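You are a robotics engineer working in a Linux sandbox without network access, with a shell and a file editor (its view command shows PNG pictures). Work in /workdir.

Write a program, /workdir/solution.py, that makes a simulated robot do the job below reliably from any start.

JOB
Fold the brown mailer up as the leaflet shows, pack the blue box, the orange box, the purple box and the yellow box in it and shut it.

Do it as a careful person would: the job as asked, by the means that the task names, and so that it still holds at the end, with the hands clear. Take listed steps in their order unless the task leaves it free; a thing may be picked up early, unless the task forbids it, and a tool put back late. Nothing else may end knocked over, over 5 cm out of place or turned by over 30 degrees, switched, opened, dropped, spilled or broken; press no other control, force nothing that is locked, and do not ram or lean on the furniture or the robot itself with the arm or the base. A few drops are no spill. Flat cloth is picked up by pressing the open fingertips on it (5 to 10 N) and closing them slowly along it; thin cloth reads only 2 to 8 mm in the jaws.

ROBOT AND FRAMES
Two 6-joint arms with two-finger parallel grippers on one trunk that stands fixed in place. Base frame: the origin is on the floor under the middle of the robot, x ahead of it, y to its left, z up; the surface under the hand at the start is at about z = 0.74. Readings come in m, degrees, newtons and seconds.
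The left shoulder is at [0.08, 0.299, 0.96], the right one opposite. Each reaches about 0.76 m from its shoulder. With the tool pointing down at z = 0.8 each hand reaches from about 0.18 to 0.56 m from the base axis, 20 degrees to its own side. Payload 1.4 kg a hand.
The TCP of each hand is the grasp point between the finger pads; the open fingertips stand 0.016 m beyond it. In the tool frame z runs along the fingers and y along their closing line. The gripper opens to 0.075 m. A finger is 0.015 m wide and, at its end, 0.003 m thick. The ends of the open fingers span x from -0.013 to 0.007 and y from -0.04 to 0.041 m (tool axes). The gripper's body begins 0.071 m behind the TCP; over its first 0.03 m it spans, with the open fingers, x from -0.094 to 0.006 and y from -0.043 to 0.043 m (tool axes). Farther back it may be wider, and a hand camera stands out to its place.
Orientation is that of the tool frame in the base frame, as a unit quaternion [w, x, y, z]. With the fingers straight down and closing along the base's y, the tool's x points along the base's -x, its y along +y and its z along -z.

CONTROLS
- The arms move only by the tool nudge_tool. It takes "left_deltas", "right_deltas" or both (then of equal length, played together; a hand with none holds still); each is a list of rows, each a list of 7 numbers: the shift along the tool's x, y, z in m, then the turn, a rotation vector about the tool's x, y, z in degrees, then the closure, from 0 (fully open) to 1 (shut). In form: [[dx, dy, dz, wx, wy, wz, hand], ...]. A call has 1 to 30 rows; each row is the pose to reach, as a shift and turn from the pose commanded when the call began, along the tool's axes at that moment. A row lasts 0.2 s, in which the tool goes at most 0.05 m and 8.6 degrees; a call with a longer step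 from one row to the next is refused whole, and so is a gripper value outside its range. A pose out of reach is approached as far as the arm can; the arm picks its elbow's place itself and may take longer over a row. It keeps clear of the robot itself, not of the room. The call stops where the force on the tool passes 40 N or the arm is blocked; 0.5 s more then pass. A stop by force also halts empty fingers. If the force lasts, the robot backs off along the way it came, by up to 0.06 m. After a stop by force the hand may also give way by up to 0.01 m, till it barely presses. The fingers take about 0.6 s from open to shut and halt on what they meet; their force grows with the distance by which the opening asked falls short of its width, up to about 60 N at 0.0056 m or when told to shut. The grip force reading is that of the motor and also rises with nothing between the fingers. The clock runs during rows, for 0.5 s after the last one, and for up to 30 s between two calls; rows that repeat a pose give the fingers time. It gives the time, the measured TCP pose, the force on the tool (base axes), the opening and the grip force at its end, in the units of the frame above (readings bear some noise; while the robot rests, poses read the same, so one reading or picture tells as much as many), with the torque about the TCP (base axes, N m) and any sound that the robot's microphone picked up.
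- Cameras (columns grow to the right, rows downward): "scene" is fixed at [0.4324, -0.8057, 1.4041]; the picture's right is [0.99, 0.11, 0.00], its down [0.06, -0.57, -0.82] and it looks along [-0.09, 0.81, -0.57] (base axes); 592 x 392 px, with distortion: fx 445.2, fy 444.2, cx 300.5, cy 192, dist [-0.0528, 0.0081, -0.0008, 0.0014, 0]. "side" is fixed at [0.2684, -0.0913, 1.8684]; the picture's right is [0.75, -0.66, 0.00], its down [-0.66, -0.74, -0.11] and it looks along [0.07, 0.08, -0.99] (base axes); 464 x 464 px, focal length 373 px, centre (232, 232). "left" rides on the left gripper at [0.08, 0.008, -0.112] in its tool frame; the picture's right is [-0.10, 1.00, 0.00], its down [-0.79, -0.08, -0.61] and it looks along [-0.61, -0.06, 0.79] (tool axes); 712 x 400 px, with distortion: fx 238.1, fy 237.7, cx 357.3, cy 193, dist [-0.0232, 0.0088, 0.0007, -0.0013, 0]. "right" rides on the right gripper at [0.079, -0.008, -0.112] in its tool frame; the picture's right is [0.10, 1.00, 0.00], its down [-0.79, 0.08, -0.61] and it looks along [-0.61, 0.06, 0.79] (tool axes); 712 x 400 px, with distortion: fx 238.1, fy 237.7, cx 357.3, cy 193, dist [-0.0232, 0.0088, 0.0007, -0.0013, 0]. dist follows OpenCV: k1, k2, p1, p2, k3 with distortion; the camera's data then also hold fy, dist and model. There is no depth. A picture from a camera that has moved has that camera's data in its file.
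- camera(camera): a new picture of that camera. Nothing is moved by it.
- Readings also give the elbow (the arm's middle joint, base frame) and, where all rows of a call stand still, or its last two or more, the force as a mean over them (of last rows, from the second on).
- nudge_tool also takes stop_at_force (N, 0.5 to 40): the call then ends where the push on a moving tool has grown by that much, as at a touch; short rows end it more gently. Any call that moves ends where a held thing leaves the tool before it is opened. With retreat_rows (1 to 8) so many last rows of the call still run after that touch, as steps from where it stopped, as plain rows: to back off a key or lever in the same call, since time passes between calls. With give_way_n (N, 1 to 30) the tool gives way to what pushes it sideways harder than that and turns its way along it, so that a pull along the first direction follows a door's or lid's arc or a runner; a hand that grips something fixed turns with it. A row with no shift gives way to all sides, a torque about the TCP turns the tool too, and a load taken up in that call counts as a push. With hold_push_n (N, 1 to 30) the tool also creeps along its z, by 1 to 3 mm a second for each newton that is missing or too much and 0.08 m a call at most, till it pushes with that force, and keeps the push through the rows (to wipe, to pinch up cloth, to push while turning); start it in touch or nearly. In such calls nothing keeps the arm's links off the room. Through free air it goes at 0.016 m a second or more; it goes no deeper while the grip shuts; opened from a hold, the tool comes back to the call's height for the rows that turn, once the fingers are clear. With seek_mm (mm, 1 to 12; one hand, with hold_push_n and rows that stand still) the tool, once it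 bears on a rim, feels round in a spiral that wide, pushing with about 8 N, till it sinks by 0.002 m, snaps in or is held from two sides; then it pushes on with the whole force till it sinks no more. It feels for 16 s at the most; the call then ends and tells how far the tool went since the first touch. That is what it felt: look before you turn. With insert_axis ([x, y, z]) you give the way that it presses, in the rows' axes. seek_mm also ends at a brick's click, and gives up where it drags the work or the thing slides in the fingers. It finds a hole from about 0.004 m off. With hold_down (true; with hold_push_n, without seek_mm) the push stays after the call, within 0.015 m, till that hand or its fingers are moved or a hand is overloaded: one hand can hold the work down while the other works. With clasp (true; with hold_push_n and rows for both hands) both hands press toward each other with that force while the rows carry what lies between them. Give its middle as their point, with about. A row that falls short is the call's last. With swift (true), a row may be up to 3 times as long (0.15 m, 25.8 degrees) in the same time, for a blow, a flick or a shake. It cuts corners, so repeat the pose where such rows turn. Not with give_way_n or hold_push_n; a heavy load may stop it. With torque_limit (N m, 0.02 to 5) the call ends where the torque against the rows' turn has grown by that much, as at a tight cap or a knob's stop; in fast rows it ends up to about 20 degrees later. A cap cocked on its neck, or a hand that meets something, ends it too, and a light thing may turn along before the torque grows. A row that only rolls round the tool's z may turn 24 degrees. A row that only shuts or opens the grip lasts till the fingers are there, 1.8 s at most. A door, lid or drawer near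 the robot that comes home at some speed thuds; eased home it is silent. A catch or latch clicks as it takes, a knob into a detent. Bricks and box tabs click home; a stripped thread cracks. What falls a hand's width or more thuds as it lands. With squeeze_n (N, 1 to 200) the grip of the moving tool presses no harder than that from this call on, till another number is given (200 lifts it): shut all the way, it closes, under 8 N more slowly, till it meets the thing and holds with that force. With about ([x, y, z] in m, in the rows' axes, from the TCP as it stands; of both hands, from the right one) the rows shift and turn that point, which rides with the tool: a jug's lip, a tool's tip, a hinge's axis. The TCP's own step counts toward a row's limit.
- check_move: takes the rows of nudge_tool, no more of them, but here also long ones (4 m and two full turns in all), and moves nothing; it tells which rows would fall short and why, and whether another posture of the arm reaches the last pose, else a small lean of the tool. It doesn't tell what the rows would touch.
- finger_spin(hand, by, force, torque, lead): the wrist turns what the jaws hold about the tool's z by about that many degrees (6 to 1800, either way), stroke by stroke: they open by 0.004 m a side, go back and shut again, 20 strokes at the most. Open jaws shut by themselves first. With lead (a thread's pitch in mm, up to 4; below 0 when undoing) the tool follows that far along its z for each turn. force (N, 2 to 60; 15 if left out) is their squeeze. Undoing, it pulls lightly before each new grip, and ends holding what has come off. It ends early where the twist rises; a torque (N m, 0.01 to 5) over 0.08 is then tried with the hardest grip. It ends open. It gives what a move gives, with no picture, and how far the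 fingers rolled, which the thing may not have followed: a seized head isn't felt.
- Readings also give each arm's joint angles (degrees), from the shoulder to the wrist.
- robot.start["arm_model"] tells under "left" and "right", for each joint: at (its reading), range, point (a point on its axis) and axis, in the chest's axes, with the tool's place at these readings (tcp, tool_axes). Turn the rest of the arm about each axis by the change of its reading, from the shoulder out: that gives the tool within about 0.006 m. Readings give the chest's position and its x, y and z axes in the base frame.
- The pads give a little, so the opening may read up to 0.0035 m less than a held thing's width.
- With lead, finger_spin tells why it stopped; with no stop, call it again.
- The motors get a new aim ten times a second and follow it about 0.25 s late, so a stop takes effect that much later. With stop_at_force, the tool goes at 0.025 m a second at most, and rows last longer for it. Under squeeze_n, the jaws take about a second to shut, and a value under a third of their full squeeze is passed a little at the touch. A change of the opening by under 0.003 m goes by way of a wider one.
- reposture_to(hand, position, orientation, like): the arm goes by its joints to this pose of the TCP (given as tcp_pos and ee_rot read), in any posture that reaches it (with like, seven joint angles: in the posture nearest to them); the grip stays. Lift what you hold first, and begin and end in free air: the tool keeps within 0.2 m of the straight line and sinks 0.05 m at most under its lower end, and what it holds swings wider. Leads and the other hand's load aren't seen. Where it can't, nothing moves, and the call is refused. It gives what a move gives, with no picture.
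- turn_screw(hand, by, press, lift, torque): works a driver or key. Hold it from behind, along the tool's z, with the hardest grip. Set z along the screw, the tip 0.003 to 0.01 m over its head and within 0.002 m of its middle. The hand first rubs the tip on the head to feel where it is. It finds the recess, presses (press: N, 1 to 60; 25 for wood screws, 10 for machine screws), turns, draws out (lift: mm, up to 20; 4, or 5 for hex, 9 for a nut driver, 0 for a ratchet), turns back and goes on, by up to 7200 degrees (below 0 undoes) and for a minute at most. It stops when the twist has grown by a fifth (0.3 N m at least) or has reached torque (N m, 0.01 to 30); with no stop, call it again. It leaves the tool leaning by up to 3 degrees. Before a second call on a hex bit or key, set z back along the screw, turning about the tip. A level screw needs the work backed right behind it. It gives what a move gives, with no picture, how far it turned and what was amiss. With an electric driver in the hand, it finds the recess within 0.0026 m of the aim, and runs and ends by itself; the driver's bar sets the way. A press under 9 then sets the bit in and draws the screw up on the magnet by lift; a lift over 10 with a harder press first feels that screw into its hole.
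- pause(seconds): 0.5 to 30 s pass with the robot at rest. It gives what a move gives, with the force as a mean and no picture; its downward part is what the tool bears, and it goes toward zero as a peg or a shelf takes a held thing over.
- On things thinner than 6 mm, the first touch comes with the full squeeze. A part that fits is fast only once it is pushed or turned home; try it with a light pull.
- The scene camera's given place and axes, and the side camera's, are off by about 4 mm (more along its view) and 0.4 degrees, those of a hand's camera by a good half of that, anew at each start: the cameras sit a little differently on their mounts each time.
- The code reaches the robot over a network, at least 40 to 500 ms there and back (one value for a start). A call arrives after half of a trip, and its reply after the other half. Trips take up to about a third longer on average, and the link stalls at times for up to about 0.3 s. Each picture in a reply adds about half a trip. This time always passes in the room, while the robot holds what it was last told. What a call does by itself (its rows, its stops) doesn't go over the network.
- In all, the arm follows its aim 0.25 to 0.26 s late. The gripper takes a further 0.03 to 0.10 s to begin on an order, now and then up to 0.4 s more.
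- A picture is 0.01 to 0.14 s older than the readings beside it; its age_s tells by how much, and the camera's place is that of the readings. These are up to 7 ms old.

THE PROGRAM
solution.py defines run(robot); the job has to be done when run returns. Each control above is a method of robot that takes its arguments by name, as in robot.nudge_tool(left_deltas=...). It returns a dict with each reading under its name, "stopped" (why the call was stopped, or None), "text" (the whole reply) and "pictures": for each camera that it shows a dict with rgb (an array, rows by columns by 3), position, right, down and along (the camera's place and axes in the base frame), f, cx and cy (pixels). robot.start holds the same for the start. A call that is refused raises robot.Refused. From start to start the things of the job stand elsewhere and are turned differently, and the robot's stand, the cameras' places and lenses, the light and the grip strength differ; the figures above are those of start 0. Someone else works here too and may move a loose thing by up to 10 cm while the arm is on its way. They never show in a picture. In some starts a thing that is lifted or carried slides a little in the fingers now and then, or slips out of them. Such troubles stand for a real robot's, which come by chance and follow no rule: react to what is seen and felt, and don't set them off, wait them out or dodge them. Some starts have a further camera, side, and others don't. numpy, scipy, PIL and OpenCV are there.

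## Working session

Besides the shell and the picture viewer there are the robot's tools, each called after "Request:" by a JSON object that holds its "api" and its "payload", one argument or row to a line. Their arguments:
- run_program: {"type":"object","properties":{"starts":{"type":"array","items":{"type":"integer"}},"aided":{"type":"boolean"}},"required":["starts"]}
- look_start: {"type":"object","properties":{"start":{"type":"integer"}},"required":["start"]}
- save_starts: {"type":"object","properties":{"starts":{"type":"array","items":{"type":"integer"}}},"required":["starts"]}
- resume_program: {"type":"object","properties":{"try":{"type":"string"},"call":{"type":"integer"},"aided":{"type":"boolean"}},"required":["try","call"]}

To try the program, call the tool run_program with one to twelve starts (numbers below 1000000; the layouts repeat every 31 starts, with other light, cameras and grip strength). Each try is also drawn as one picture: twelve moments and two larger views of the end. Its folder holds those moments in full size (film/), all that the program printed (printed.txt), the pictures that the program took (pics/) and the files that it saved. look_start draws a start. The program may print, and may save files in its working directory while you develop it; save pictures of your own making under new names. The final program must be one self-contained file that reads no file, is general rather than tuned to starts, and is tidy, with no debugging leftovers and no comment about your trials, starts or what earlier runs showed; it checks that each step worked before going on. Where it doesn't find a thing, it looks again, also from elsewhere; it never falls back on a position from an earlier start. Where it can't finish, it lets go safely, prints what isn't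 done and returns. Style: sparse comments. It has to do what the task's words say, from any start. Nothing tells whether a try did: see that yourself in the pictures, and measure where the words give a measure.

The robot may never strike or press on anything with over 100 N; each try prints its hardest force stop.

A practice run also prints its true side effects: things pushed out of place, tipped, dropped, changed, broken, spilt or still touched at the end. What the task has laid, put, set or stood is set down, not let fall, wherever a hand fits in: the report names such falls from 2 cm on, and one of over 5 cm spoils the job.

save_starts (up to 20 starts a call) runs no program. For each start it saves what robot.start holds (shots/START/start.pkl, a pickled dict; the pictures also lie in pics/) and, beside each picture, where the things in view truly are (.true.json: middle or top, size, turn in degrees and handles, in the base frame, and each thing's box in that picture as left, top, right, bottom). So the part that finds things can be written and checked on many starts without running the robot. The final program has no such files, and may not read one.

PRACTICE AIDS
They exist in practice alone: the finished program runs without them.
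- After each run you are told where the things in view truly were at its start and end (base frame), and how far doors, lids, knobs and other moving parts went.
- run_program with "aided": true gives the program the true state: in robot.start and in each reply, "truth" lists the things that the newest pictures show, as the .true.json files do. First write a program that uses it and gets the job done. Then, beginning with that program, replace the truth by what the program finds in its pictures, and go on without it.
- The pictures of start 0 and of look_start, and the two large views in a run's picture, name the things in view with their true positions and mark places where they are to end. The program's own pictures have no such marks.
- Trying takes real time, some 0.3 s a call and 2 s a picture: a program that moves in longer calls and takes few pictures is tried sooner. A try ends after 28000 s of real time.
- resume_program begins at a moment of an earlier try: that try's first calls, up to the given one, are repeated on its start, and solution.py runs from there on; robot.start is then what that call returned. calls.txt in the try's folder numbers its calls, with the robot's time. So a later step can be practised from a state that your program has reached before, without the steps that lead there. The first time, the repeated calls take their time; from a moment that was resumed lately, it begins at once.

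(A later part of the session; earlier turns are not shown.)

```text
truly, parts that move: brown mailer left wall top turns from 90 (shut) to 0 (open) degrees: 0 at the start, 0 to 98.6 on the way, 80.5 at the end; brown mailer left back ear turns from 90 (shut) to 0 (open) degrees: 0 at the start, -78.8 to 149.7 on the way, 89.5 at the end; brown mailer left outer wall turns from 90 (shut) to 0 (open) degrees: -0 at the start, -0.8 to 90.4 on the way, 89.6 at the end; brown mailer left inner wall turns from 90 (shut) to 0 (open) degrees: 0 at the start, -2.8 to 109 on the way, 98.6 at the end; brown mailer left front ear turns from 90 (shut) to 0 (open) degrees: -0 at the start, -78.9 to 148.4 on the way, 89.5 at the end; brown mailer left lid wing turns from 90 (shut) to 0 (open) degrees: 0 at the start, -0.1 to 164.9 on the way, 89.5 at the end; brown mailer back wall turns from 90 (shut) to 0 (open) degrees: -0 at the start, -0 to 162.4 on the way, 91.4 at the end; brown mailer right front ear turns from 90 (shut) to 0 (open) degrees: -0 at the start, -78.9 to 154.6 on the way, 89.5 at the end

start 13: the program ran to its end; ended at 1161 s after 538 calls; force stops 0; side effects: none; picture: runs/098_start13/film.png
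truly, at the start (base frame, m): brown mailer middle [0.329, 0.114, 0.741], turned -119.0 degrees; blue box middle [0.368, 0.425, 0.757], turned 41.0 degrees; brown mailer inside top [0.332, 0.112, 0.743], turned -119.0 degrees; orange box middle [0.528, 0.255, 0.754], turned 32.0 degrees; purple box middle [0.559, -0.287, 0.754], turned 93.0 degrees; yellow box middle [0.32, -0.187, 0.751], turned 55.0 degrees; brown mailer right back ear middle [0.342, -0.035, 0.741], turned to 0.0 degrees (shut 90.0, open 0.0); brown mailer right wall top middle [0.252, -0.029, 0.741], turned to 0.0 degrees (shut 90.0, open 0.0); brown mailer right inner wall middle [0.237, -0.055, 0.741], turned to 0.0 degrees (shut 90.0, open 0.0); brown mailer right outer wall middle [0.266, -0.001, 0.741], turned to -0.0 degrees (shut 90.0, open 0.0); brown mailer right lid wing middle [0.423, -0.065, 0.741], turned to 0.0 degrees (shut 90.0, open 0.0); brown mailer back wall middle [0.403, 0.073, 0.741], turned to -0.0 degrees (shut 90.0, open 0.0); brown mailer right front ear middle [0.197, 0.044, 0.741], turned to -0.0 degrees (shut 90.0, open 0.0); brown mailer lid middle [0.475, 0.034, 0.741], turned to -0.0 degrees (shut 90.0, open 0.0); brown mailer tuck flap middle [0.544, -0.003, 0.741], turned to -0.0 degrees (shut 90.0, open 0.0); brown mailer front wall middle [0.255, 0.154, 0.741], turned to 0.0 degrees (shut 90.0, open 0.0)
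truly, at the end (base frame, m): brown mailer middle [0.408, -0.004, 0.741], turned -89.0 degrees; blue box middle [0.388, 0.027, 0.76], turned -89.0 degrees; brown mailer inside top [0.412, -0.004, 0.743], turned -89.0 degrees; orange box middle [0.435, 0.036, 0.757], turned -88.0 degrees; purple box middle [0.434, -0.043, 0.757], turned 89.0 degrees; brown mailer right wall top middle [0.409, -0.104, 0.797], turned to 86.3 degrees (shut 90.0, open 0.0); brown mailer left wall top middle [0.407, 0.096, 0.797], turned to 79.5 degrees (shut 90.0, open 0.0); brown mailer right front ear middle [0.377, -0.104, 0.768], turned to 89.5 degrees (shut 90.0, open 0.0); brown mailer right outer wall middle [0.409, -0.107, 0.769], turned to 89.5 degrees (shut 90.0, open 0.0); brown mailer left outer wall middle [0.407, 0.1, 0.769], turned to 89.6 degrees (shut 90.0, open 0.0); brown mailer left inner wall middle [0.407, 0.093, 0.771], turned to 99.6 degrees (shut 90.0, open 0.0); brown mailer right lid wing middle [0.408, -0.096, 0.774], turned to 88.9 degrees (shut 90.0, open 0.0); brown mailer left lid wing middle [0.407, 0.089, 0.774], turned to 88.9 degrees (shut 90.0, open 0.0); brown mailer right inner wall middle [0.409, -0.1, 0.77], turned to 92.9 degrees (shut 90.0, open 0.0); brown mailer lid middle [0.408, -0.004, 0.794], turned to 91.0 degrees (shut 90.0, open 0.0); brown mailer front wall middle [0.351, -0.004, 0.769], turned to 89.0 degrees (shut 90.0, open 0.0)
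truly, parts that move: brown mailer right back ear turns from 90 (shut) to 0 (open) degrees: 0 at the start, -78.8 to 148 on the way, 89.5 at the end; brown mailer right wall top turns from 90 (shut) to 0 (open) degrees: 0 at the start, 0 to 99.4 on the way, 86.3 at the end; brown mailer right inner wall turns from 90 (shut) to 0 (open) degrees: 0 at the start, -5.6 to 107.2 on the way, 92.9 at the end; brown mailer right outer wall turns from 90 (shut) to 0 (open) degrees: -0 at the start, -0.1 to 90.5 on the way, 89.5 at the end; brown mailer right lid wing turns from 90 (shut) to 0 (open) degrees: 0 at the start, -0.2 to 163.8 on the way, 88.9 at the end; brown mailer back wall turns from 90 (shut) to 0 (open) degrees: -0 at the start, -0 to 162.5 on the way, 83.8 at the end; brown mailer right front ear turns from 90 (shut) to 0 (open) degrees: -0 at the start, -78.9 to 147.7 on the way, 89.5 at the end; brown mailer lid turns from 90 (shut) to 0 (open) degrees: -0 at the start, -42.3 to 91.1 on the way, 91 at the end

start 15: the program ran to its end; ended at 1197 s after 560 calls; force stops 0; side effects: none; picture: runs/098_start15/film.png
truly, at the start (base frame, m): brown mailer middle [0.341, 0.168, 0.741], turned -101.0 degrees; blue box middle [0.291, 0.474, 0.757], turned 106.0 degrees; brown mailer inside top [0.345, 0.167, 0.743], turned -101.0 degrees; orange box middle [0.557, 0.378, 0.754], turned -15.0 degrees; purple box middle [0.609, -0.075, 0.754], turned -32.0 degrees; yellow box middle [0.285, -0.192, 0.751], turned -76.0 degrees; brown mailer right inner wall middle [0.305, -0.021, 0.741], turned to 0.0 degrees (shut 90.0, open 0.0); brown mailer right wall top middle [0.31, 0.009, 0.741], turned to 0.0 degrees (shut 90.0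, open 0.0); brown mailer left wall top middle [0.372, 0.327, 0.741], turned to 0.0 degrees (shut 90.0, open 0.0); brown mailer left outer wall middle [0.366, 0.297, 0.741], turned to -0.0 degrees (shut 90.0, open 0.0); brown mailer left front ear middle [0.284, 0.306, 0.741], turned to -0.0 degrees (shut 90.0, open 0.0); brown mailer right outer wall middle [0.316, 0.039, 0.741], turned to -0.0 degrees (shut 90.0, open 0.0); brown mailer left inner wall middle [0.378, 0.357, 0.741], turned to 0.0 degrees (shut 90.0, open 0.0); brown mailer right front ear middle [0.236, 0.061, 0.741], turned to -0.0 degrees (shut 90.0, open 0.0); brown mailer left back ear middle [0.446, 0.275, 0.741], turned to 0.0 degrees (shut 90.0, open 0.0); brown mailer right back ear middle [0.399, 0.03, 0.741], turned to 0.0 degrees (shut 90.0, open 0.0)
truly, at the end (base frame, m): brown mailer middle [0.406, -0.001, 0.741], turned -93.0 degrees; blue box middle [0.389, 0.03, 0.76], turned 87.0 degrees; brown mailer inside top [0.41, -0.001, 0.743], turned -93.0 degrees; orange box middle [0.434, 0.032, 0.757], turned -91.0 degrees; purple box middle [0.428, -0.044, 0.757], turned -93.0 degrees; brown mailer left wall top middle [0.412, 0.099, 0.797], turned to 82.0 degrees (shut 90.0, open 0.0); brown mailer right wall top middle [0.401, -0.101, 0.796], turned to 93.1 degrees (shut 90.0, open 0.0); brown mailer left outer wall middle [0.412, 0.102, 0.769], turned to 89.5 degrees (shut 90.0, open 0.0); brown mailer right outer wall middle [0.401, -0.105, 0.769], turned to 89.5 degrees (shut 90.0, open 0.0); brown mailer right front ear middle [0.369, -0.099, 0.768], turned to 89.5 degrees (shut 90.0, open 0.0); brown mailer left inner wall middle [0.412, 0.095, 0.77], turned to 97.2 degrees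 (shut 90.0, open 0.0); brown mailer right lid wing middle [0.401, -0.094, 0.774], turned to 88.3 degrees (shut 90.0, open 0.0); brown mailer left lid wing middle [0.411, 0.09, 0.774], turned to 90.4 degrees (shut 90.0, open 0.0); brown mailer right inner wall middle [0.401, -0.098, 0.769], turned to 86.6 degrees (shut 90.0, open 0.0); brown mailer lid middle [0.407, -0.001, 0.794], turned to 91.0 degrees (shut 90.0, open 0.0); brown mailer front wall middle [0.349, 0.002, 0.769], turned to 89.0 degrees (shut 90.0, open 0.0)
truly, parts that move: brown mailer right inner wall turns from 90 (shut) to 0 (open) degrees: 0 at the start, -0.9 to 110.9 on the way, 86.6 at the end; brown mailer right wall top turns from 90 (shut) to 0 (open) degrees: 0 at the start, 0 to 99.1 on the way, 93.1 at the end; brown mailer left wall top turns from 90 (shut) to 0 (open) degrees: 0 at the start, -0.1 to 105.6 on the way, 82 at the end; brown mailer left outer wall turns from 90 (shut) to 0 (open) degrees: -0 at the start, -2.2 to 90.4 on the way, 89.5 at the end; brown mailer left front ear turns from 90 (shut) to 0 (open) degrees: -0 at the start, -78.9 to 150.4 on the way, 89.5 at the end; brown mailer right outer wall turns from 90 (shut) to 0 (open) degrees: -0 at the start, -0.1 to 90.6 on the way, 89.5 at the end; brown mailer left inner wall turns from 90 (shut) to 0 (open) degrees: 0 at the start, -6.1 to 99 on the way, 97.2 at the end; brown mailer right front ear turns from 90 (shut) to 0 (open) degrees: -0 at the start, -78.9 to 148.7 on the way, 89.5 at the end

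start 17: the program ran to its end; ended at 1188 s after 538 calls; force stops 0; side effects: none; picture: runs/098_start17/film.png
truly, at the start (base frame, m): brown mailer middle [0.395, 0.001, 0.741], turned -128.0 degrees; blue box middle [0.407, 0.263, 0.757], turned -30.0 degrees; brown mailer inside top [0.399, -0.001, 0.743], turned -128.0 degrees; orange box middle [0.542, 0.309, 0.754], turned -77.0 degrees; purple box middle [0.457, -0.299, 0.754], turned -157.0 degrees; yellow box middle [0.305, -0.433, 0.751], turned -137.0 degrees; brown mailer front wall middle [0.329, 0.052, 0.741], turned to 0.0 degrees (shut 90.0, open 0.0); brown mailer left front ear middle [0.406, 0.15, 0.741], turned to -0.0 degrees (shut 90.0, open 0.0); brown mailer left outer wall middle [0.476, 0.105, 0.741], turned to -0.0 degrees (shut 90.0, open 0.0); brown mailer left wall top middle [0.495, 0.129, 0.741], turned to 0.0 degrees (shut 90.0, open 0.0); brown mailer right front ear middle [0.254, -0.047, 0.741], turned to -0.0 degrees (shut 90.0, open 0.0); brown mailer left inner wall middle [0.513, 0.153, 0.741], turned to 0.0 degrees (shut 90.0, open 0.0); brown mailer right outer wall middle [0.315, -0.103, 0.741], turned to -0.0 degrees (shut 90.0, open 0.0); brown mailer back wall middle [0.462, -0.05, 0.741], turned to -0.0 degrees (shut 90.0, open 0.0); brown mailer left back ear middle [0.537, 0.049, 0.741], turned to 0.0 degrees (shut 90.0, open 0.0); brown mailer right wall top middle [0.296, -0.127, 0.741], turned to 0.0 degrees (shut 90.0, open 0.0)
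truly, at the end (base frame, m): brown mailer middle [0.405, 0.0, 0.741], turned -91.0 degrees; blue box middle [0.383, 0.032, 0.76], turned -90.0 degrees; brown mailer inside top [0.409, 0.0, 0.743], turned -91.0 degrees; orange box middle [0.43, 0.041, 0.757], turned -91.0 degrees; purple box middle [0.428, -0.039, 0.757], turned -91.0 degrees; brown mailer right wall top middle [0.404, -0.1, 0.797], turned to 81.4 degrees (shut 90.0, open 0.0); brown mailer left wall top middle [0.406, 0.1, 0.797], turned to 80.0 degrees (shut 90.0, open 0.0); brown mailer right outer wall middle [0.404, -0.103, 0.769], turned to 89.5 degrees (shut 90.0, open 0.0); brown mailer left outer wall middle [0.406, 0.104, 0.769], turned to 89.6 degrees (shut 90.0, open 0.0); brown mailer right inner wall middle [0.404, -0.096, 0.771], turned to 97.8 degrees (shut 90.0, open 0.0); brown mailer right lid wing middle [0.404, -0.091, 0.774], turned to 90.7 degrees (shut 90.0, open 0.0); brown mailer left inner wall middle [0.406, 0.097, 0.771], turned to 99.2 degrees (shut 90.0, open 0.0); brown mailer left lid wing middle [0.406, 0.092, 0.774], turned to 89.5 degrees (shut 90.0, open 0.0); brown mailer lid middle [0.405, 0.0, 0.794], turned to 91.0 degrees (shut 90.0, open 0.0); brown mailer front wall middle [0.348, 0.001, 0.769], turned to 89.0 degrees (shut 90.0, open 0.0); brown mailer tuck flap middle [0.351, 0.001, 0.768], turned to 88.6 degrees (shut 90.0, open 0.0)
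truly, parts that move: brown mailer front wall turns from 90 (shut) to 0 (open) degrees: 0 at the start, 0 to 161.5 on the way, 89 at the end; brown mailer left front ear turns from 90 (shut) to 0 (open) degrees: -0 at the start, -78.9 to 150.7 on the way, 89.5 at the end; brown mailer left outer wall turns from 90 (shut) to 0 (open) degrees: -0 at the start, -0.1 to 90.6 on the way, 89.6 at the end; brown mailer left wall top turns from 90 (shut) to 0 (open) degrees: 0 at the start, 0 to 101.4 on the way, 80 at the end; brown mailer right front ear turns from 90 (shut) to 0 (open) degrees: -0 at the start, -78.9 to 151.7 on the way, 89.5 at the end; brown mailer left inner wall turns from 90 (shut) to 0 (open) degrees: 0 at the start, -3.8 to 101.4 on the way, 99.2 at the end; brown mailer right outer wall turns from 90 (shut) to 0 (open) degrees: -0 at the start, -0.1 to 90.6 on the way, 89.5 at the end; brown mailer back wall turns from 90 (shut) to 0 (open) degrees: -0 at the start, -0 to 162.6 on the way, 83.4 at the end

start 18: the program ran to its end; ended at 1312 s after 592 calls; force stops 0; side effects: none; picture: runs/098_start18/film.png
truly, at the start (base frame, m): brown mailer middle [0.335, -0.109, 0.741], turned -73.0 degrees; blue box middle [0.214, 0.312, 0.757], turned 15.0 degrees; brown mailer inside top [0.339, -0.108, 0.743], turned -73.0 degrees; orange box middle [0.344, 0.295, 0.754], turned -106.0 degrees; purple box middle [0.267, -0.334, 0.754], turned 67.0 degrees; yellow box middle [0.34, -0.386, 0.751], turned 147.0 degrees; brown mailer left inner wall middle [0.279, 0.075, 0.741], turned to 0.0 degrees (shut 90.0, open 0.0); brown mailer left wall top middle [0.288, 0.046, 0.741], turned to 0.0 degrees (shut 90.0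, open 0.0); brown mailer left outer wall middle [0.297, 0.016, 0.741], turned to -0.0 degrees (shut 90.0, open 0.0); brown mailer left back ear middle [0.378, 0.034, 0.741], turned to 0.0 degrees (shut 90.0, open 0.0); brown mailer right front ear middle [0.292, -0.253, 0.741], turned to -0.0 degrees (shut 90.0, open 0.0); brown mailer right outer wall middle [0.373, -0.235, 0.741], turned to -0.0 degrees (shut 90.0, open 0.0); brown mailer right wall top middle [0.382, -0.264, 0.741], turned to 0.0 degrees (shut 90.0, open 0.0); brown mailer left front ear middle [0.22, -0.014, 0.741], turned to -0.0 degrees (shut 90.0, open 0.0); brown mailer left lid wing middle [0.463, 0.046, 0.741], turned to 0.0 degrees (shut 90.0, open 0.0); brown mailer right inner wall middle [0.39, -0.293, 0.741], turned to 0.0 degrees (shut 90.0, open 0.0)
truly, at the end (base frame, m): brown mailer middle [0.412, -0.003, 0.741], turned -90.0 degrees; blue box middle [0.391, 0.028, 0.76], turned -90.0 degrees; brown mailer inside top [0.416, -0.003, 0.743], turned -90.0 degrees; orange box middle [0.44, 0.033, 0.757], turned -89.0 degrees; purple box middle [0.44, -0.043, 0.757], turned 89.0 degrees; yellow box middle [0.394, -0.058, 0.754], turned -90.0 degrees; brown mailer right wall top middle [0.412, -0.103, 0.797], turned to 81.8 degrees (shut 90.0, open 0.0); brown mailer left wall top middle [0.411, 0.097, 0.797], turned to 79.8 degrees (shut 90.0, open 0.0); brown mailer right outer wall middle [0.412, -0.107, 0.769], turned to 89.6 degrees (shut 90.0, open 0.0); brown mailer right front ear middle [0.38, -0.104, 0.768], turned to 89.5 degrees (shut 90.0, open 0.0); brown mailer left outer wall middle [0.411, 0.1, 0.769], turned to 89.6 degrees (shut 90.0, open 0.0); brown mailer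 right inner wall middle [0.412, -0.1, 0.77], turned to 97.4 degrees (shut 90.0, open 0.0); brown mailer right lid wing middle [0.412, -0.096, 0.774], turned to 88.9 degrees (shut 90.0, open 0.0); brown mailer left inner wall middle [0.411, 0.093, 0.771], turned to 99.3 degrees (shut 90.0, open 0.0); brown mailer left lid wing middle [0.411, 0.089, 0.774], turned to 88.9 degrees (shut 90.0, open 0.0); brown mailer lid middle [0.412, -0.003, 0.794], turned to 91.0 degrees (shut 90.0, open 0.0)
truly, parts that move: brown mailer left inner wall turns from 90 (shut) to 0 (open) degrees: 0 at the start, -1.7 to 110.2 on the way, 99.3 at the end; brown mailer left wall top turns from 90 (shut) to 0 (open) degrees: 0 at the start, 0 to 99 on the way, 79.8 at the end; brown mailer left outer wall turns from 90 (shut) to 0 (open) degrees: -0 at the start, -0.1 to 90.4 on the way, 89.6 at the end; brown mailer left back ear turns from 90 (shut) to 0 (open) degrees: 0 at the start, -78.8 to 150.3 on the way, 89.5 at the end; brown mailer right front ear turns from 90 (shut) to 0 (open) degrees: -0 at the start, -78.8 to 146.5 on the way, 89.5 at the end; brown mailer right outer wall turns from 90 (shut) to 0 (open) degrees: -0 at the start, -2.4 to 90.5 on the way, 89.6 at the end; brown mailer right wall top turns from 90 (shut) to 0 (open) degrees: 0 at the start, -0.4 to 99.4 on the way, 81.8 at the end; brown mailer left front ear turns from 90 (shut) to 0 (open) degrees: -0 at the start, -78.8 to 151.5 on the way, 89.5 at the end

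start 19: the program ran to its end; ended at 1253 s after 568 calls; force stops 0; side effects: none; picture: runs/098_start19/film.png
truly, at the start (base frame, m): brown mailer middle [0.404, -0.068, 0.741], turned -86.0 degrees; blue box middle [0.464, 0.223, 0.757], turned 20.0 degrees; brown mailer inside top [0.408, -0.068, 0.743], turned -86.0 degrees; orange box middle [0.689, 0.128, 0.754], turned 89.0 degrees; purple box middle [0.429, -0.351, 0.754], turned 35.0 degrees; yellow box middle [0.626, -0.313, 0.751], turned -39.0 degrees; brown mailer right front ear middle [0.33, -0.198, 0.741], turned to -0.0 degrees (shut 90.0, open 0.0); brown mailer right inner wall middle [0.416, -0.26, 0.741], turned to 0.0 degrees (shut 90.0, open 0.0); brown mailer right wall top middle [0.414, -0.229, 0.741], turned to 0.0 degrees (shut 90.0, open 0.0); brown mailer right outer wall middle [0.412, -0.199, 0.741], turned to -0.0 degrees (shut 90.0, open 0.0); brown mailer left front ear middle [0.314, 0.051, 0.741], turned to -0.0 degrees (shut 90.0, open 0.0); brown mailer right back ear middle [0.495, -0.187, 0.741], turned to 0.0 degrees (shut 90.0, open 0.0); brown mailer left outer wall middle [0.396, 0.063, 0.741], turned to -0.0 degrees (shut 90.0, open 0.0); brown mailer left wall top middle [0.394, 0.094, 0.741], turned to 0.0 degrees (shut 90.0, open 0.0); brown mailer left inner wall middle [0.392, 0.124, 0.741], turned to 0.0 degrees (shut 90.0, open 0.0); brown mailer front wall middle [0.321, -0.073, 0.741], turned to 0.0 degrees (shut 90.0, open 0.0)
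truly, at the end (base frame, m): brown mailer middle [0.404, -0.004, 0.741], turned -89.0 degrees; blue box middle [0.38, 0.026, 0.76], turned -88.0 degrees; brown mailer inside top [0.408, -0.004, 0.743], turned -89.0 degrees; orange box middle [0.428, 0.031, 0.757], turned 93.0 degrees; purple box middle [0.431, -0.043, 0.757], turned 90.0 degrees; yellow box middle [0.388, -0.055, 0.754], turned -88.0 degrees; brown mailer right wall top middle [0.406, -0.104, 0.796], turned to 92.3 degrees (shut 90.0, open 0.0); brown mailer left wall top middle [0.402, 0.096, 0.797], turned to 80.2 degrees (shut 90.0, open 0.0); brown mailer right front ear middle [0.374, -0.105, 0.768], turned to 89.5 degrees (shut 90.0, open 0.0); brown mailer right outer wall middle [0.406, -0.107, 0.769], turned to 89.5 degrees (shut 90.0, open 0.0); brown mailer right lid wing middle [0.406, -0.096, 0.774], turned to 90.4 degrees (shut 90.0, open 0.0); brown mailer right inner wall middle [0.406, -0.1, 0.769], turned to 87.0 degrees (shut 90.0, open 0.0); brown mailer left outer wall middle [0.401, 0.1, 0.769], turned to 89.6 degrees (shut 90.0, open 0.0); brown mailer left inner wall middle [0.402, 0.092, 0.771], turned to 98.9 degrees (shut 90.0, open 0.0); brown mailer left lid wing middle [0.402, 0.088, 0.774], turned to 89.6 degrees (shut 90.0, open 0.0); brown mailer lid middle [0.404, -0.004, 0.794], turned to 91.0 degrees (shut 90.0, open 0.0)
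truly, parts that move: brown mailer right front ear turns from 90 (shut) to 0 (open) degrees: -0 at the start, -78.9 to 149.7 on the way, 89.5 at the end; brown mailer right inner wall turns from 90 (shut) to 0 (open) degrees: 0 at the start, -5.9 to 109.9 on the way, 87 at the end; brown mailer right wall top turns from 90 (shut) to 0 (open) degrees: 0 at the start, 0 to 101.2 on the way, 92.3 at the end; brown mailer right outer wall turns from 90 (shut) to 0 (open) degrees: -0 at the start, -0.5 to 90.5 on the way, 89.5 at the end; brown mailer left front ear turns from 90 (shut) to 0 (open) degrees: -0 at the start, -78.9 to 155.5 on the way, 89.5 at the end; brown mailer right back ear turns from 90 (shut) to 0 (open) degrees: 0 at the start, -78.8 to 150.5 on the way, 89.5 at the end; brown mailer left outer wall turns from 90 (shut) to 0 (open) degrees: -0 at the start, -0.1 to 90.5 on the way, 89.6 at the end; brown mailer left wall top turns from 90 (shut) to 0 (open) degrees: 0 at the start, 0 to 100.7 on the way, 80.2 at the end

start 21: the program ran to its end; ended at 1374 s after 573 calls; force stops 0; side effects: none; picture: runs/098_start21/film.png
truly, at the start (base frame, m): brown mailer middle [0.39, -0.084, 0.741], turned -55.0 degrees; blue box middle [0.357, 0.266, 0.757], turned 21.0 degrees; brown mailer inside top [0.393, -0.082, 0.743], turned -55.0 degrees; orange box middle [0.407, 0.18, 0.754], turned 171.0 degrees; purple box middle [0.33, -0.422, 0.754], turned -114.0 degrees; yellow box middle [0.542, -0.396, 0.751], turned 27.0 degrees; brown mailer left wall top middle [0.298, 0.049, 0.741], turned to 0.0 degrees (shut 90.0, open 0.0); brown mailer left inner wall middle [0.281, 0.074, 0.741], turned to 0.0 degrees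 (shut 90.0, open 0.0); brown mailer left outer wall middle [0.315, 0.024, 0.741], turned to -0.0 degrees (shut 90.0, open 0.0); brown mailer left front ear middle [0.251, -0.028, 0.741], turned to -0.0 degrees (shut 90.0, open 0.0); brown mailer right front ear middle [0.393, -0.233, 0.741], turned to -0.0 degrees (shut 90.0, open 0.0); brown mailer front wall middle [0.321, -0.131, 0.741], turned to 0.0 degrees (shut 90.0, open 0.0); brown mailer left back ear middle [0.387, 0.066, 0.741], turned to 0.0 degrees (shut 90.0, open 0.0); brown mailer right outer wall middle [0.464, -0.192, 0.741], turned to -0.0 degrees (shut 90.0, open 0.0); brown mailer right wall top middle [0.482, -0.217, 0.741], turned to 0.0 degrees (shut 90.0, open 0.0); brown mailer right inner wall middle [0.499, -0.242, 0.741], turned to 0.0 degrees (shut 90.0, open 0.0)
truly, at the end (base frame, m): brown mailer middle [0.407, -0.005, 0.741], turned -91.0 degrees; blue box middle [0.396, 0.029, 0.76], turned -91.0 degrees; brown mailer inside top [0.411, -0.005, 0.743], turned -91.0 degrees; orange box middle [0.437, 0.032, 0.757], turned 92.0 degrees; purple box middle [0.438, -0.044, 0.757], turned -92.0 degrees; yellow box middle [0.391, -0.055, 0.754], turned 89.0 degrees; brown mailer left wall top middle [0.409, 0.096, 0.797], turned to 79.9 degrees (shut 90.0, open 0.0); brown mailer right wall top middle [0.405, -0.105, 0.796], turned to 94.1 degrees (shut 90.0, open 0.0); brown mailer left outer wall middle [0.409, 0.099, 0.769], turned to 89.6 degrees (shut 90.0, open 0.0); brown mailer right outer wall middle [0.405, -0.108, 0.769], turned to 89.5 degrees (shut 90.0, open 0.0); brown mailer right front ear middle [0.373, -0.104, 0.768], turned to 89.5 degrees (shut 90.0, open 0.0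); brown mailer left inner wall middle [0.409, 0.092, 0.771], turned to 99.3 degrees (shut 90.0, open 0.0); brown mailer left lid wing middle [0.408, 0.088, 0.774], turned to 88.9 degrees (shut 90.0, open 0.0); brown mailer right lid wing middle [0.405, -0.097, 0.774], turned to 89.7 degrees (shut 90.0, open 0.0); brown mailer right inner wall middle [0.405, -0.101, 0.769], turned to 85.1 degrees (shut 90.0, open 0.0); brown mailer lid middle [0.407, -0.005, 0.794], turned to 91.0 degrees (shut 90.0, open 0.0)
truly, parts that move: brown mailer left wall top turns from 90 (shut) to 0 (open) degrees: 0 at the start, 0 to 102.3 on the way, 79.9 at the end; brown mailer left inner wall turns from 90 (shut) to 0 (open) degrees: 0 at the start, -5.7 to 106.3 on the way, 99.3 at the end; brown mailer left outer wall turns from 90 (shut) to 0 (open) degrees: -0 at the start, -0.1 to 90.6 on the way, 89.6 at the end; brown mailer left front ear turns from 90 (shut) to 0 (open) degrees: -0 at the start, -78.9 to 155.4 on the way, 89.5 at the end; brown mailer right front ear turns from 90 (shut) to 0 (open) degrees: -0 at the start, -78.9 to 150.5 on the way, 89.5 at the end; brown mailer front wall turns from 90 (shut) to 0 (open) degrees: 0 at the start, 0 to 161.5 on the way, 89 at the end; brown mailer left back ear turns from 90 (shut) to 0 (open) degrees: 0 at the start, -78.8 to 152.2 on the way, 89.5 at the end; brown mailer right outer wall turns from 90 (shut) to 0 (open) degrees: -0 at the start, -0.1 to 90.5 on the way, 89.5 at the end

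start 22: the program ran to its end; ended at 1247 s after 568 calls; force stops 0; side effects: none; picture: runs/098_start22/film.png
truly, at the start (base frame, m): brown mailer middle [0.335, -0.052, 0.741], turned -53.0 degrees; blue box middle [0.368, 0.373, 0.757], turned -17.0 degrees; brown mailer inside top [0.339, -0.05, 0.743], turned -53.0 degrees; orange box middle [0.507, 0.266, 0.754], turned -105.0 degrees; purple box middle [0.263, -0.328, 0.754], turned -60.0 degrees; yellow box middle [0.603, -0.243, 0.751], turned -134.0 degrees; brown mailer front wall middle [0.268, -0.103, 0.741], turned to 0.0 degrees (shut 90.0, open 0.0); brown mailer left lid wing middle [0.402, 0.138, 0.741], turned to 0.0 degrees (shut 90.0, open 0.0); brown mailer left back ear middle [0.327, 0.097, 0.741], turned to 0.0 degrees (shut 90.0, open 0.0); brown mailer right front ear middle [0.344, -0.202, 0.741], turned to -0.0 degrees (shut 90.0, open 0.0); brown mailer right outer wall middle [0.414, -0.157, 0.741], turned to -0.0 degrees (shut 90.0, open 0.0); brown mailer right wall top middle [0.433, -0.182, 0.741], turned to 0.0 degrees (shut 90.0, open 0.0); brown mailer left wall top middle [0.238, 0.077, 0.741], turned to 0.0 degrees (shut 90.0, open 0.0); brown mailer left inner wall middle [0.22, 0.101, 0.741], turned to 0.0 degrees (shut 90.0, open 0.0); brown mailer back wall middle [0.403, -0.002, 0.741], turned to -0.0 degrees (shut 90.0, open 0.0); brown mailer left outer wall middle [0.257, 0.053, 0.741], turned to -0.0 degrees (shut 90.0, open 0.0)
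truly, at the end (base frame, m): brown mailer middle [0.399, 0.007, 0.741], turned -92.0 degrees; blue box middle [0.378, 0.038, 0.76], turned -92.0 degrees; brown mailer inside top [0.403, 0.007, 0.743], turned -92.0 degrees; orange box middle [0.423, 0.044, 0.757], turned -90.0 degrees; purple box middle [0.421, -0.036, 0.757], turned -91.0 degrees; brown mailer right wall top middle [0.396, -0.093, 0.797], turned to 80.1 degrees (shut 90.0, open 0.0); brown mailer left wall top middle [0.402, 0.107, 0.797], turned to 80.1 degrees (shut 90.0, open 0.0); brown mailer right front ear middle [0.364, -0.092, 0.768], turned to 89.5 degrees (shut 90.0, open 0.0); brown mailer right outer wall middle [0.396, -0.096, 0.769], turned to 89.6 degrees (shut 90.0, open 0.0); brown mailer left outer wall middle [0.402, 0.11, 0.769], turned to 89.6 degrees (shut 90.0, open 0.0); brown mailer right inner wall middle [0.396, -0.089, 0.771], turned to 99.1 degrees (shut 90.0, open 0.0); brown mailer right lid wing middle [0.396, -0.085, 0.774], turned to 88.9 degrees (shut 90.0, open 0.0); brown mailer left inner wall middle [0.401, 0.103, 0.771], turned to 99.0 degrees (shut 90.0, open 0.0); brown mailer left lid wing middle [0.401, 0.099, 0.774], turned to 89.6 degrees (shut 90.0, open 0.0); brown mailer lid middle [0.399, 0.007, 0.794], turned to 91.0 degrees (shut 90.0, open 0.0); brown mailer front wall middle [0.342, 0.009, 0.769], turned to 89.0 degrees (shut 90.0, open 0.0)
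truly, parts that move: brown mailer front wall turns from 90 (shut) to 0 (open) degrees: 0 at the start, 0 to 161.7 on the way, 89 at the end; brown mailer left lid wing turns from 90 (shut) to 0 (open) degrees: 0 at the start, 0 to 164.4 on the way, 89.6 at the end; brown mailer left back ear turns from 90 (shut) to 0 (open) degrees: 0 at the start, -78.8 to 149.2 on the way, 89.5 at the end; brown mailer right front ear turns from 90 (shut) to 0 (open) degrees: -0 at the start, -78.9 to 151.4 on the way, 89.5 at the end; brown mailer right outer wall turns from 90 (shut) to 0 (open) degrees: -0 at the start, -1.5 to 90.6 on the way, 89.6 at the end; brown mailer right wall top turns from 90 (shut) to 0 (open) degrees: 0 at the start, 0 to 101.5 on the way, 80.1 at the end; brown mailer left wall top turns from 90 (shut) to 0 (open) degrees: 0 at the start, 0 to 98.5 on the way, 80.1 at the end; brown mailer left inner wall turns from 90 (shut) to 0 (open) degrees: 0 at the start, -3.2 to 110.4 on the way, 99 at the end

start 24: the program ran to its end; ended at 1326 s after 548 calls; force stops 0; side effects: none; picture: runs/098_start24/film.png
truly, at the start (base frame, m): brown mailer middle [0.465, -0.056, 0.741], turned -130.0 degrees; blue box middle [0.383, 0.2, 0.757], turned 48.0 degrees; brown mailer inside top [0.468, -0.059, 0.743], turned -130.0 degrees; orange box middle [0.504, 0.227, 0.754], turned -76.0 degrees; purple box middle [0.337, -0.33, 0.754], turned 138.0 degrees; yellow box middle [0.512, -0.368, 0.751], turned -176.0 degrees; brown mailer right inner wall middle [0.342, -0.204, 0.741], turned to 0.0 degrees (shut 90.0, open 0.0); brown mailer right wall top middle [0.361, -0.18, 0.741], turned to 0.0 degrees (shut 90.0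, open 0.0); brown mailer right outer wall middle [0.381, -0.157, 0.741], turned to -0.0 degrees (shut 90.0, open 0.0); brown mailer right front ear middle [0.322, -0.099, 0.741], turned to -0.0 degrees (shut 90.0, open 0.0); brown mailer right back ear middle [0.449, -0.205, 0.741], turned to 0.0 degrees (shut 90.0, open 0.0); brown mailer right lid wing middle [0.522, -0.249, 0.741], turned to 0.0 degrees (shut 90.0, open 0.0); brown mailer front wall middle [0.401, -0.002, 0.741], turned to 0.0 degrees (shut 90.0, open 0.0); brown mailer back wall middle [0.53, -0.11, 0.741], turned to -0.0 degrees (shut 90.0, open 0.0); brown mailer lid middle [0.593, -0.163, 0.741], turned to -0.0 degrees (shut 90.0, open 0.0); brown mailer tuck flap middle [0.653, -0.213, 0.741], turned to -0.0 degrees (shut 90.0, open 0.0)
truly, at the end (base frame, m): brown mailer middle [0.403, -0.001, 0.741], turned -91.0 degrees; blue box middle [0.382, 0.031, 0.76], turned 90.0 degrees; brown mailer inside top [0.407, -0.001, 0.743], turned -91.0 degrees; orange box middle [0.426, 0.037, 0.757], turned -90.0 degrees; purple box middle [0.424, -0.042, 0.757], turned -90.0 degrees; yellow box middle [0.383, -0.059, 0.754], turned -91.0 degrees; brown mailer right wall top middle [0.402, -0.101, 0.797], turned to 89.0 degrees (shut 90.0, open 0.0); brown mailer left wall top middle [0.404, 0.099, 0.797], turned to 79.9 degrees (shut 90.0, open 0.0); brown mailer right front ear middle [0.369, -0.101, 0.768], turned to 89.5 degrees (shut 90.0, open 0.0); brown mailer right outer wall middle [0.401, -0.104, 0.769], turned to 89.5 degrees (shut 90.0, open 0.0); brown mailer left outer wall middle [0.404, 0.103, 0.769], turned to 89.6 degrees (shut 90.0, open 0.0); brown mailer left inner wall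 middle [0.404, 0.096, 0.771], turned to 99.2 degrees (shut 90.0, open 0.0); brown mailer right lid wing middle [0.401, -0.093, 0.774], turned to 89.1 degrees (shut 90.0, open 0.0); brown mailer left lid wing middle [0.403, 0.092, 0.774], turned to 88.9 degrees (shut 90.0, open 0.0); brown mailer right inner wall middle [0.402, -0.097, 0.77], turned to 90.2 degrees (shut 90.0, open 0.0); brown mailer lid middle [0.403, -0.001, 0.794], turned to 91.0 degrees (shut 90.0, open 0.0)
truly, parts that move: brown mailer right inner wall turns from 90 (shut) to 0 (open) degrees: 0 at the start, -4 to 109.1 on the way, 90.2 at the end; brown mailer right wall top turns from 90 (shut) to 0 (open) degrees: 0 at the start, 0 to 99.4 on the way, 89 at the end; brown mailer right outer wall turns from 90 (shut) to 0 (open) degrees: -0 at the start, -0.1 to 90.5 on the way, 89.5 at the end; brown mailer right front ear turns from 90 (shut) to 0 (open) degrees: -0 at the start, -78.9 to 152 on the way, 89.5 at the end; brown mailer right back ear turns from 90 (shut) to 0 (open) degrees: 0 at the start, -78.8 to 147 on the way, 89.5 at the end; brown mailer right lid wing turns from 90 (shut) to 0 (open) degrees: 0 at the start, 0 to 163.6 on the way, 89.1 at the end; brown mailer front wall turns from 90 (shut) to 0 (open) degrees: 0 at the start, 0 to 161.6 on the way, 89 at the end; brown mailer back wall turns from 90 (shut) to 0 (open) degrees: -0 at the start, -0 to 162.5 on the way, 91.4 at the end

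start 25: the program ran to its end; ended at 1180 s after 554 calls; force stops 0; side effects: none; picture: runs/098_start25/film.png
truly, at the start (base frame, m): brown mailer middle [0.392, 0.004, 0.741], turned -82.0 degrees; blue box middle [0.586, 0.296, 0.757], turned 94.0 degrees; brown mailer inside top [0.396, 0.004, 0.743], turned -82.0 degrees; orange box middle [0.395, 0.273, 0.754], turned 25.0 degrees; purple box middle [0.413, -0.335, 0.754], turned 159.0 degrees; yellow box middle [0.602, -0.182, 0.751], turned -147.0 degrees; brown mailer left front ear middle [0.293, 0.116, 0.741], turned to -0.0 degrees (shut 90.0, open 0.0); brown mailer left outer wall middle [0.374, 0.134, 0.741], turned to -0.0 degrees (shut 90.0, open 0.0); brown mailer left wall top middle [0.37, 0.164, 0.741], turned to 0.0 degrees (shut 90.0, open 0.0); brown mailer left inner wall middle [0.366, 0.194, 0.741], turned to 0.0 degrees (shut 90.0, open 0.0); brown mailer front wall middle [0.309, -0.007, 0.741], turned to 0.0 degrees (shut 90.0, open 0.0); brown mailer left back ear middle [0.457, 0.139, 0.741], turned to 0.0 degrees (shut 90.0, open 0.0); brown mailer right front ear middle [0.327, -0.131, 0.741], turned to -0.0 degrees (shut 90.0, open 0.0); brown mailer back wall middle [0.475, 0.015, 0.741], turned to -0.0 degrees (shut 90.0, open 0.0); brown mailer right outer wall middle [0.41, -0.126, 0.741], turned to -0.0 degrees (shut 90.0, open 0.0); brown mailer right wall top middle [0.414, -0.157, 0.741], turned to 0.0 degrees (shut 90.0, open 0.0)
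truly, at the end (base frame, m): brown mailer middle [0.399, 0.001, 0.741], turned -91.0 degrees; blue box middle [0.38, 0.03, 0.76], turned 89.0 degrees; brown mailer inside top [0.403, 0.001, 0.743], turned -91.0 degrees; orange box middle [0.426, 0.039, 0.757], turned -90.0 degrees; purple box middle [0.423, -0.042, 0.757], turned -91.0 degrees; yellow box middle [0.377, -0.051, 0.754], turned -90.0 degrees; brown mailer right wall top middle [0.398, -0.099, 0.797], turned to 81.9 degrees (shut 90.0, open 0.0); brown mailer left wall top middle [0.4, 0.101, 0.797], turned to 80.7 degrees (shut 90.0, open 0.0); brown mailer right front ear middle [0.366, -0.099, 0.768], turned to 89.5 degrees (shut 90.0, open 0.0); brown mailer right outer wall middle [0.398, -0.103, 0.769], turned to 89.5 degrees (shut 90.0, open 0.0); brown mailer left outer wall middle [0.4, 0.104, 0.769], turned to 89.6 degrees (shut 90.0, open 0.0); brown mailer right inner wall middle [0.398, -0.096, 0.77], turned to 97.3 degrees (shut 90.0, open 0.0); brown mailer right lid wing middle [0.398, -0.092, 0.774], turned to 88.9 degrees (shut 90.0, open 0.0); brown mailer left inner wall middle [0.4, 0.097, 0.771], turned to 98.5 degrees (shut 90.0, open 0.0); brown mailer left lid wing middle [0.4, 0.093, 0.774], turned to 89.8 degrees (shut 90.0, open 0.0); brown mailer lid middle [0.399, 0.001, 0.794], turned to 91.0 degrees (shut 90.0, open 0.0)
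truly, parts that move: brown mailer left front ear turns from 90 (shut) to 0 (open) degrees: -0 at the start, -78.9 to 154.1 on the way, 89.5 at the end; brown mailer left outer wall turns from 90 (shut) to 0 (open) degrees: -0 at the start, -0 to 90.6 on the way, 89.6 at the end; brown mailer left wall top turns from 90 (shut) to 0 (open) degrees: 0 at the start, 0 to 100 on the way, 80.7 at the end; brown mailer left inner wall turns from 90 (shut) to 0 (open) degrees: 0 at the start, -2.1 to 100.2 on the way, 98.5 at the end; brown mailer front wall turns from 90 (shut) to 0 (open) degrees: 0 at the start, 0 to 161.7 on the way, 89 at the end; brown mailer left back ear turns from 90 (shut) to 0 (open) degrees: 0 at the start, -78.8 to 150.7 on the way, 89.5 at the end; brown mailer right front ear turns from 90 (shut) to 0 (open) degrees: -0 at the start, -78.9 to 151.8 on the way, 89.5 at the end; brown mailer back wall turns from 90 (shut) to 0 (open) degrees: -0 at the start, -0 to 162.6 on the way, 91.4 at the end
```

```bash
cd /workdir && ./an; ./all 2 110 | tr '\n' ' ' | sed 's/###/\n/g'
```

```text
start10 drag×3 carry×3 tuck_ears×3 let_go×3 press_side×1 fold_wing×3 | [-388 227 16 ]0 [344 182 16 ]-1 [-292 -22 19 ]0 [ 548 -231 13 ]-1 297 let_go stopped in row 4 (left hand): the force on the tool passed its limit a 411 roll_side 1 M(3 0 -1) clicks 0 B88 rbe90 ri109 ro90 rt71 412 let_go stopped in row 2 (right hand): the force on the tool passed its limit 428 let_go a pose was out of reach
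      296 stopped in row 4 (left hand): the force on the tool passed i
      411 stopped in row 2 (right hand): the force on the tool passed 
      427 left hand out of reach, approached as far as the arm can: row 5 (row 5: the arm would meet the other arm; short by 0.003 m
start11 drag×6 carry×2 lower_in×2 | [-379 247 16 ]1 [402 234 16 ]0 EXC Failed('a pose was out of reach') [('body', 1930), ('pack', 1716), ('stow', 1699), ('g', 1920), ('lower_in
      386 stopped in row 6 (left hand): the held thing left the tool; 
      415 stopped in row 6 (right hand): the held thing left the tool;
      554 left hand out of reach, approached as far as the arm can: row 1 (row 1: the arm would meet the other arm; short by 0.014 m
start12 drag×1 carry×3 | [-405 263 16 ]1 [38 26 16]-1 [-33 -22 19]0 [ 52 -22 13]0
      331 stopped in row 6 (left hand): the held thing left the tool; 
start13 drag×1 carry×2 | [-39 27 16]1 [395 263 16 ]-1 [-313 -185 19 ]0 [ 547 -15 13 ]0
      522 stopped in row 6 (left hand): the held thing left the tool; 
start15 drag×1 carry×3 | [-344 262 16 ]2 [418 242 16 ]0 [-301 -186 19 ]0 [ 542 -222 13 ]-2
      331 stopped in row 6 (left hand): the held thing left the tool; 
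start17 drag×1 carry×2 | [-414 253 16 ]0 [396 237 16 ]-1 [-316 -226 19 ]1 [ 524 -221 13 ]0
      522 stopped in row 5 (left hand): the held thing left the tool; 
start18 drag×1 carry×3 lower_in×5 | [-36 29 16]0 [39 28 16]-1 False [-215 -18 81]1 [-32 -21 19]0 [ 55 -18 13]0
      331 stopped in row 6 (left hand): the held thing left the tool; 
      360 stopped in row 6 (right hand): the held thing left the tool;
start19 drag×2 carry×2 | [-34 25 16]1 [394 253 16 ]-1 [-304 -235 19 ]1 [ 507 -169 13 ]1
      335 stopped in row 6 (left hand): the held thing left the tool; 
      336 stopped in row 10 (left hand): the held thing left the tool;
      365 stopped in row 6 (right hand): the held thing left the tool;
      552 stopped in row 6 (left hand): the held thing left the tool; 
start21 drag×2 carry×2 | [-358 228 16 ]2 [385 317 16 ]-1 [-318 -116 19 ]-1 [ 513 -151 13 ]0
      557 stopped in row 6 (left hand): the held thing left the tool; 
start22 search×1 drag×1 carry×3 | [-374 244 16 ]1 [426 227 16 ]0 [-316 -206 19 ]-1 [ 554 -21 13 ]-1
      339 stopped in row 6 (left hand): the held thing left the tool; 
start24 drag×1 carry×2 | [-394 223 16 ]1 [406 217 16 ]1 [-316 -206 19 ]1 [ 583 -19 13 ]0
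start25 drag×1 carry×2 | [-385 263 16 ]1 [426 247 16 ]0 [-297 -195 19 ]0 [ 524 -211 13 ]0
      538 stopped in row 5 (left hand): the held thing left the tool; 

 runs/098_start10 609 press_lid -1 M(2 1 0) F89 L91 T89 613 seat_lid -1 M(2 1 0) |621#141 0.86 T-15 
 runs/098_start11 532 lower_in True [40.2 23.4 16. ] yaw 0 EXC Failed('a pose was out of reach') [('body', 1930), ('pack', 1716), ('stow', 1699), ('g', 1920), ('lower_in 
 runs/098_start12 548 press_lid -1 M(1 -1 0) F89 L91 T89 552 seat_lid -1 M(1 -1 0) |560#125 0.84 T-16 
 runs/098_start13 524 press_lid -1 M(1 2 0) F89 L91 T88 528 seat_lid -1 M(2 2 0) |538#120 0.84 T-15 rt-6 ri+6 
 runs/098_start15 548 press_lid -1 M(-1 0 0) F89 L91 T89 552 seat_lid -1 M(-1 0 0) |560#125 0.84 T-16 rt-13 ri+12 
 runs/098_start17 524 press_lid -1 M(-1 1 0) F89 L91 T89 528 seat_lid -1 M(0 1 0) |538#120 0.84 T-15 
 runs/098_start18 580 press_lid -1 M(0 8 0) F89 L91 T88 584 seat_lid -1 M(0 8 0) |592#134 0.85 T-17 
 runs/098_start19 554 press_lid -1 M(-1 0 0) F89 L91 T88 ri90 rt91 558 seat_lid -1 M(0 0 0) ri87 rt94 |568#125 0.82 T-16 rt-11 ri+11 
 runs/098_start21 559 press_lid -1 M(4 -4 0) F89 L91 T88 563 seat_lid -1 M(5 -4 0) |573#126 0.84 T-15 rt-13 ri+13 
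 runs/098_start22 556 press_lid -1 M(-4 -6 1) F89 L91 T89 560 seat_lid -1 M(-4 -6 0) |568#130 0.84 T-16 
 runs/098_start24 536 press_lid -1 M(3 -1 -1) F89 L91 T89 540 seat_lid -1 M(3 -1 -1) ri90 rt90 |548#121 0.84 T-16 rt-8 ri+8 
 runs/098_start25 540 press_lid -1 M(0 -5 0) F89 L91 T89 rt82 544 seat_lid -1 M(0 -5 0) ri97 |554#122 0.84 T-15 10:43:00 
```

```bash
cd /workdir && ./fl 098_start11 533 556 330 | cut -c1-330; echo; ./fl 098_start10 288 300 200; echo; ./fl 098_start10 400 428 150
```

```text
533 L(-184 -26 109.0)e(1 -1 -1)F(-1 -3 -1)g50 R(185 -25 109.3)e(0 0 -1)F(0 1 0)g50 
534 R(99 -45 130.7)e(2 0 1)F(4 -2 -2)g75 
536 R(185 -26 110.1)e(0 -1 0)F(0 -2 1)g50 
537 L(-340 -46 129.1)e(0 -1 -1)F(1 -5 -1)g75 
538 L(-444 -103 72.2)e(-1 -1 1)F(0 1 3)g55 
540 L(-442 -104 50.6)e(0 -1 0)F(-1 0 0)g55 
541 L(-442 -103 21.5)e(0 -2 0)F(0 -1 2)g55 
542 L(-442 -103 21.1)e(1 -1 0)F(0 0 4)g33 
543 L(-231 -15 66.5)e(-1 0 0)F(-2 -4 -1)g33 
547 L(-31 -16 95.5)e(-1 -1 0)F(-4 -5 -1)g33 
548 L(-31 -21 84.1)e(-1 -1 -3)F(5 5 -1)g33 
549 L(-28 -20 65.1)e(-1 -1 -1)F(-1 0 1)g33 
550 L(-27 -20 43.9)e(1 -2 0)F(0 1 1)g33 
551 L(-27 -20 30.8)e(1 -2 1)F(0 -1 1)g33 
552 L(-28 -19 26.1)e(0 -1 0)F(0 1 1)g33 
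553 L(-28 -20 26.1)e(0 -1 0)F(0 1 1)g41 
554 L(-27 -24 21.7)e(2 -9 -69)F(1 1 -1)g41  left hand out of reach, approached as far as the arm can: row 1 (row 1: the arm would meet the other arm; short by 0.014 m and 1.0 degrees)

290 L(-183 -27 108.7)e(2 -2 -1)F(-1 1 2)g50 R(185 -26 108.7)e(0 -1 -1)F(1 -1 0)g50 
293 L(-183 -27 108.7)e(2 -2 -1)F(0 1 2)g50 R(185 -26 108.7)e(0 -1 -1)F(1 -2 0)g50 
294 L(-50 -22 14.9)e(0 -2 1)F(1 1 2)g0 M(3 5 1 y-1) 
295 L(-50 -15 13.5)e(0 5 8)F(1 1 10)g0 F102
296 L(-50 -13 10.2)e(0 7 4)F(-1 0 1)g0 F92 stops so far: 1, the hardest at 40 N stopped in row 4 (left hand): the force on the tool passed its limit at 40 N (the readings are from after the stop); the
298 L(-161 -13 161.0)e(-1 -3 -4)F(0 -5 -2)g75 R(161 -10 163.9)e(1 0 -1)F(0 -3 -2)g73  stops so far: 1, the hardest at 40 N

400 R(160 8 22.7)e(0 2 1)F(3 -2 2)g2 ri7 rt81 stops so far: 1, the hardest at 40 N
401 R(112 6 74.8)e(2 0 -2)F(5 -1 -1)g2 B91 ri-4 ro78 rt24 stops so far: 1, the hardest at 40 N
403 R(144 6 58.3)e(1 0 -3)F(-3 3 0)g2 rbe86 ri2 ro42 rt50 stops so far: 1, the hardest at 40 N
404 R(144 7 110.7)e(1 1 0)F(0 0 -2)g50  stops so far: 1, the hardest at 40 N
405 R(206 6 38.2)e(1 0 0)F(1 1 2)g60  stops so far: 1, the hardest at 40 N
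406 R(106 6 28.3)e(2 0 0)F(5 -4 5)g43 rbe90 ri17 ro90 rt100 stops so far: 1, the hardest at 40 N
407 R(105 6 27.3)e(1 0 2)F(5 -5 5)g26 ri53 stops so far: 1, the hardest at 40 N
408 R(104 8 29.4)e(-2 2 5)F(5 -3 3)g15 rbe93 rfe94 ri97 rt73 stops so far: 1, the hardest at 40 N
409 R(105 8 29.4)e(4 2 5)F(2 -1 1)g15  stops so far: 1, the hardest at 40 N
410 R(104 9 23.4)e(3 3 4)F(0 0 18)g16 ri99 stops so far: 1, the hardest at 40 N
411 R(107 10 19.7)e(1 4 -4)F(1 0 2)g9 B88 rbe90 rfe90 ri109 rt71 stops so far: 2, the hardest at 40 N stopped in row 2 (right hand): the force on the 
413 L(-162 -12 161.5)e(-2 -2 -3)F(0 -3 -1)g75 R(159 -13 162.5)e(-1 -3 -3)F(0 -3 -1)g75  stops so far: 2, the hardest at 40 N
418 L(-187 -25 109.3)e(-2 0 -1)F(0 1 1)g50 R(183 -27 108.8)e(-2 -2 -1)F(2 -2 0)g50  stops so far: 2, the hardest at 40 N
421 L(-187 -25 109.3)e(-2 0 -1)F(0 0 1)g50 R(184 -27 108.8)e(-1 -2 -1)F(0 0 0)g50  stops so far: 2, the hardest at 40 N
422 R(97 0 68.5)e(-1 0 0)F(0 0 2)g0  stops so far: 2, the hardest at 40 N
423 R(98 0 60.5)e(0 0 1)F(2 -2 9)g0 ri98 rt81 heard: click, click stops so far: 2, the hardest at 40 N
424 R(99 -2 56.8)e(1 -2 -3)F(-1 0 25)g0  stops so far: 2, the hardest at 40 N
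425 R(98 -2 85.2)e(0 -2 0)F(0 2 -1)g0  stops so far: 2, the hardest at 40 N
426 L(-27 -40 87.8)e(1 0 -2)F(-3 -4 0)g30  stops so far: 2, the hardest at 40 N
427 L(-29 -7 15.9)e(-1 1 2)F(0 -2 1)g30  left hand out of reach, approached as far as the arm can: row 5 (row 5: the arm would meet the other arm; sho
```

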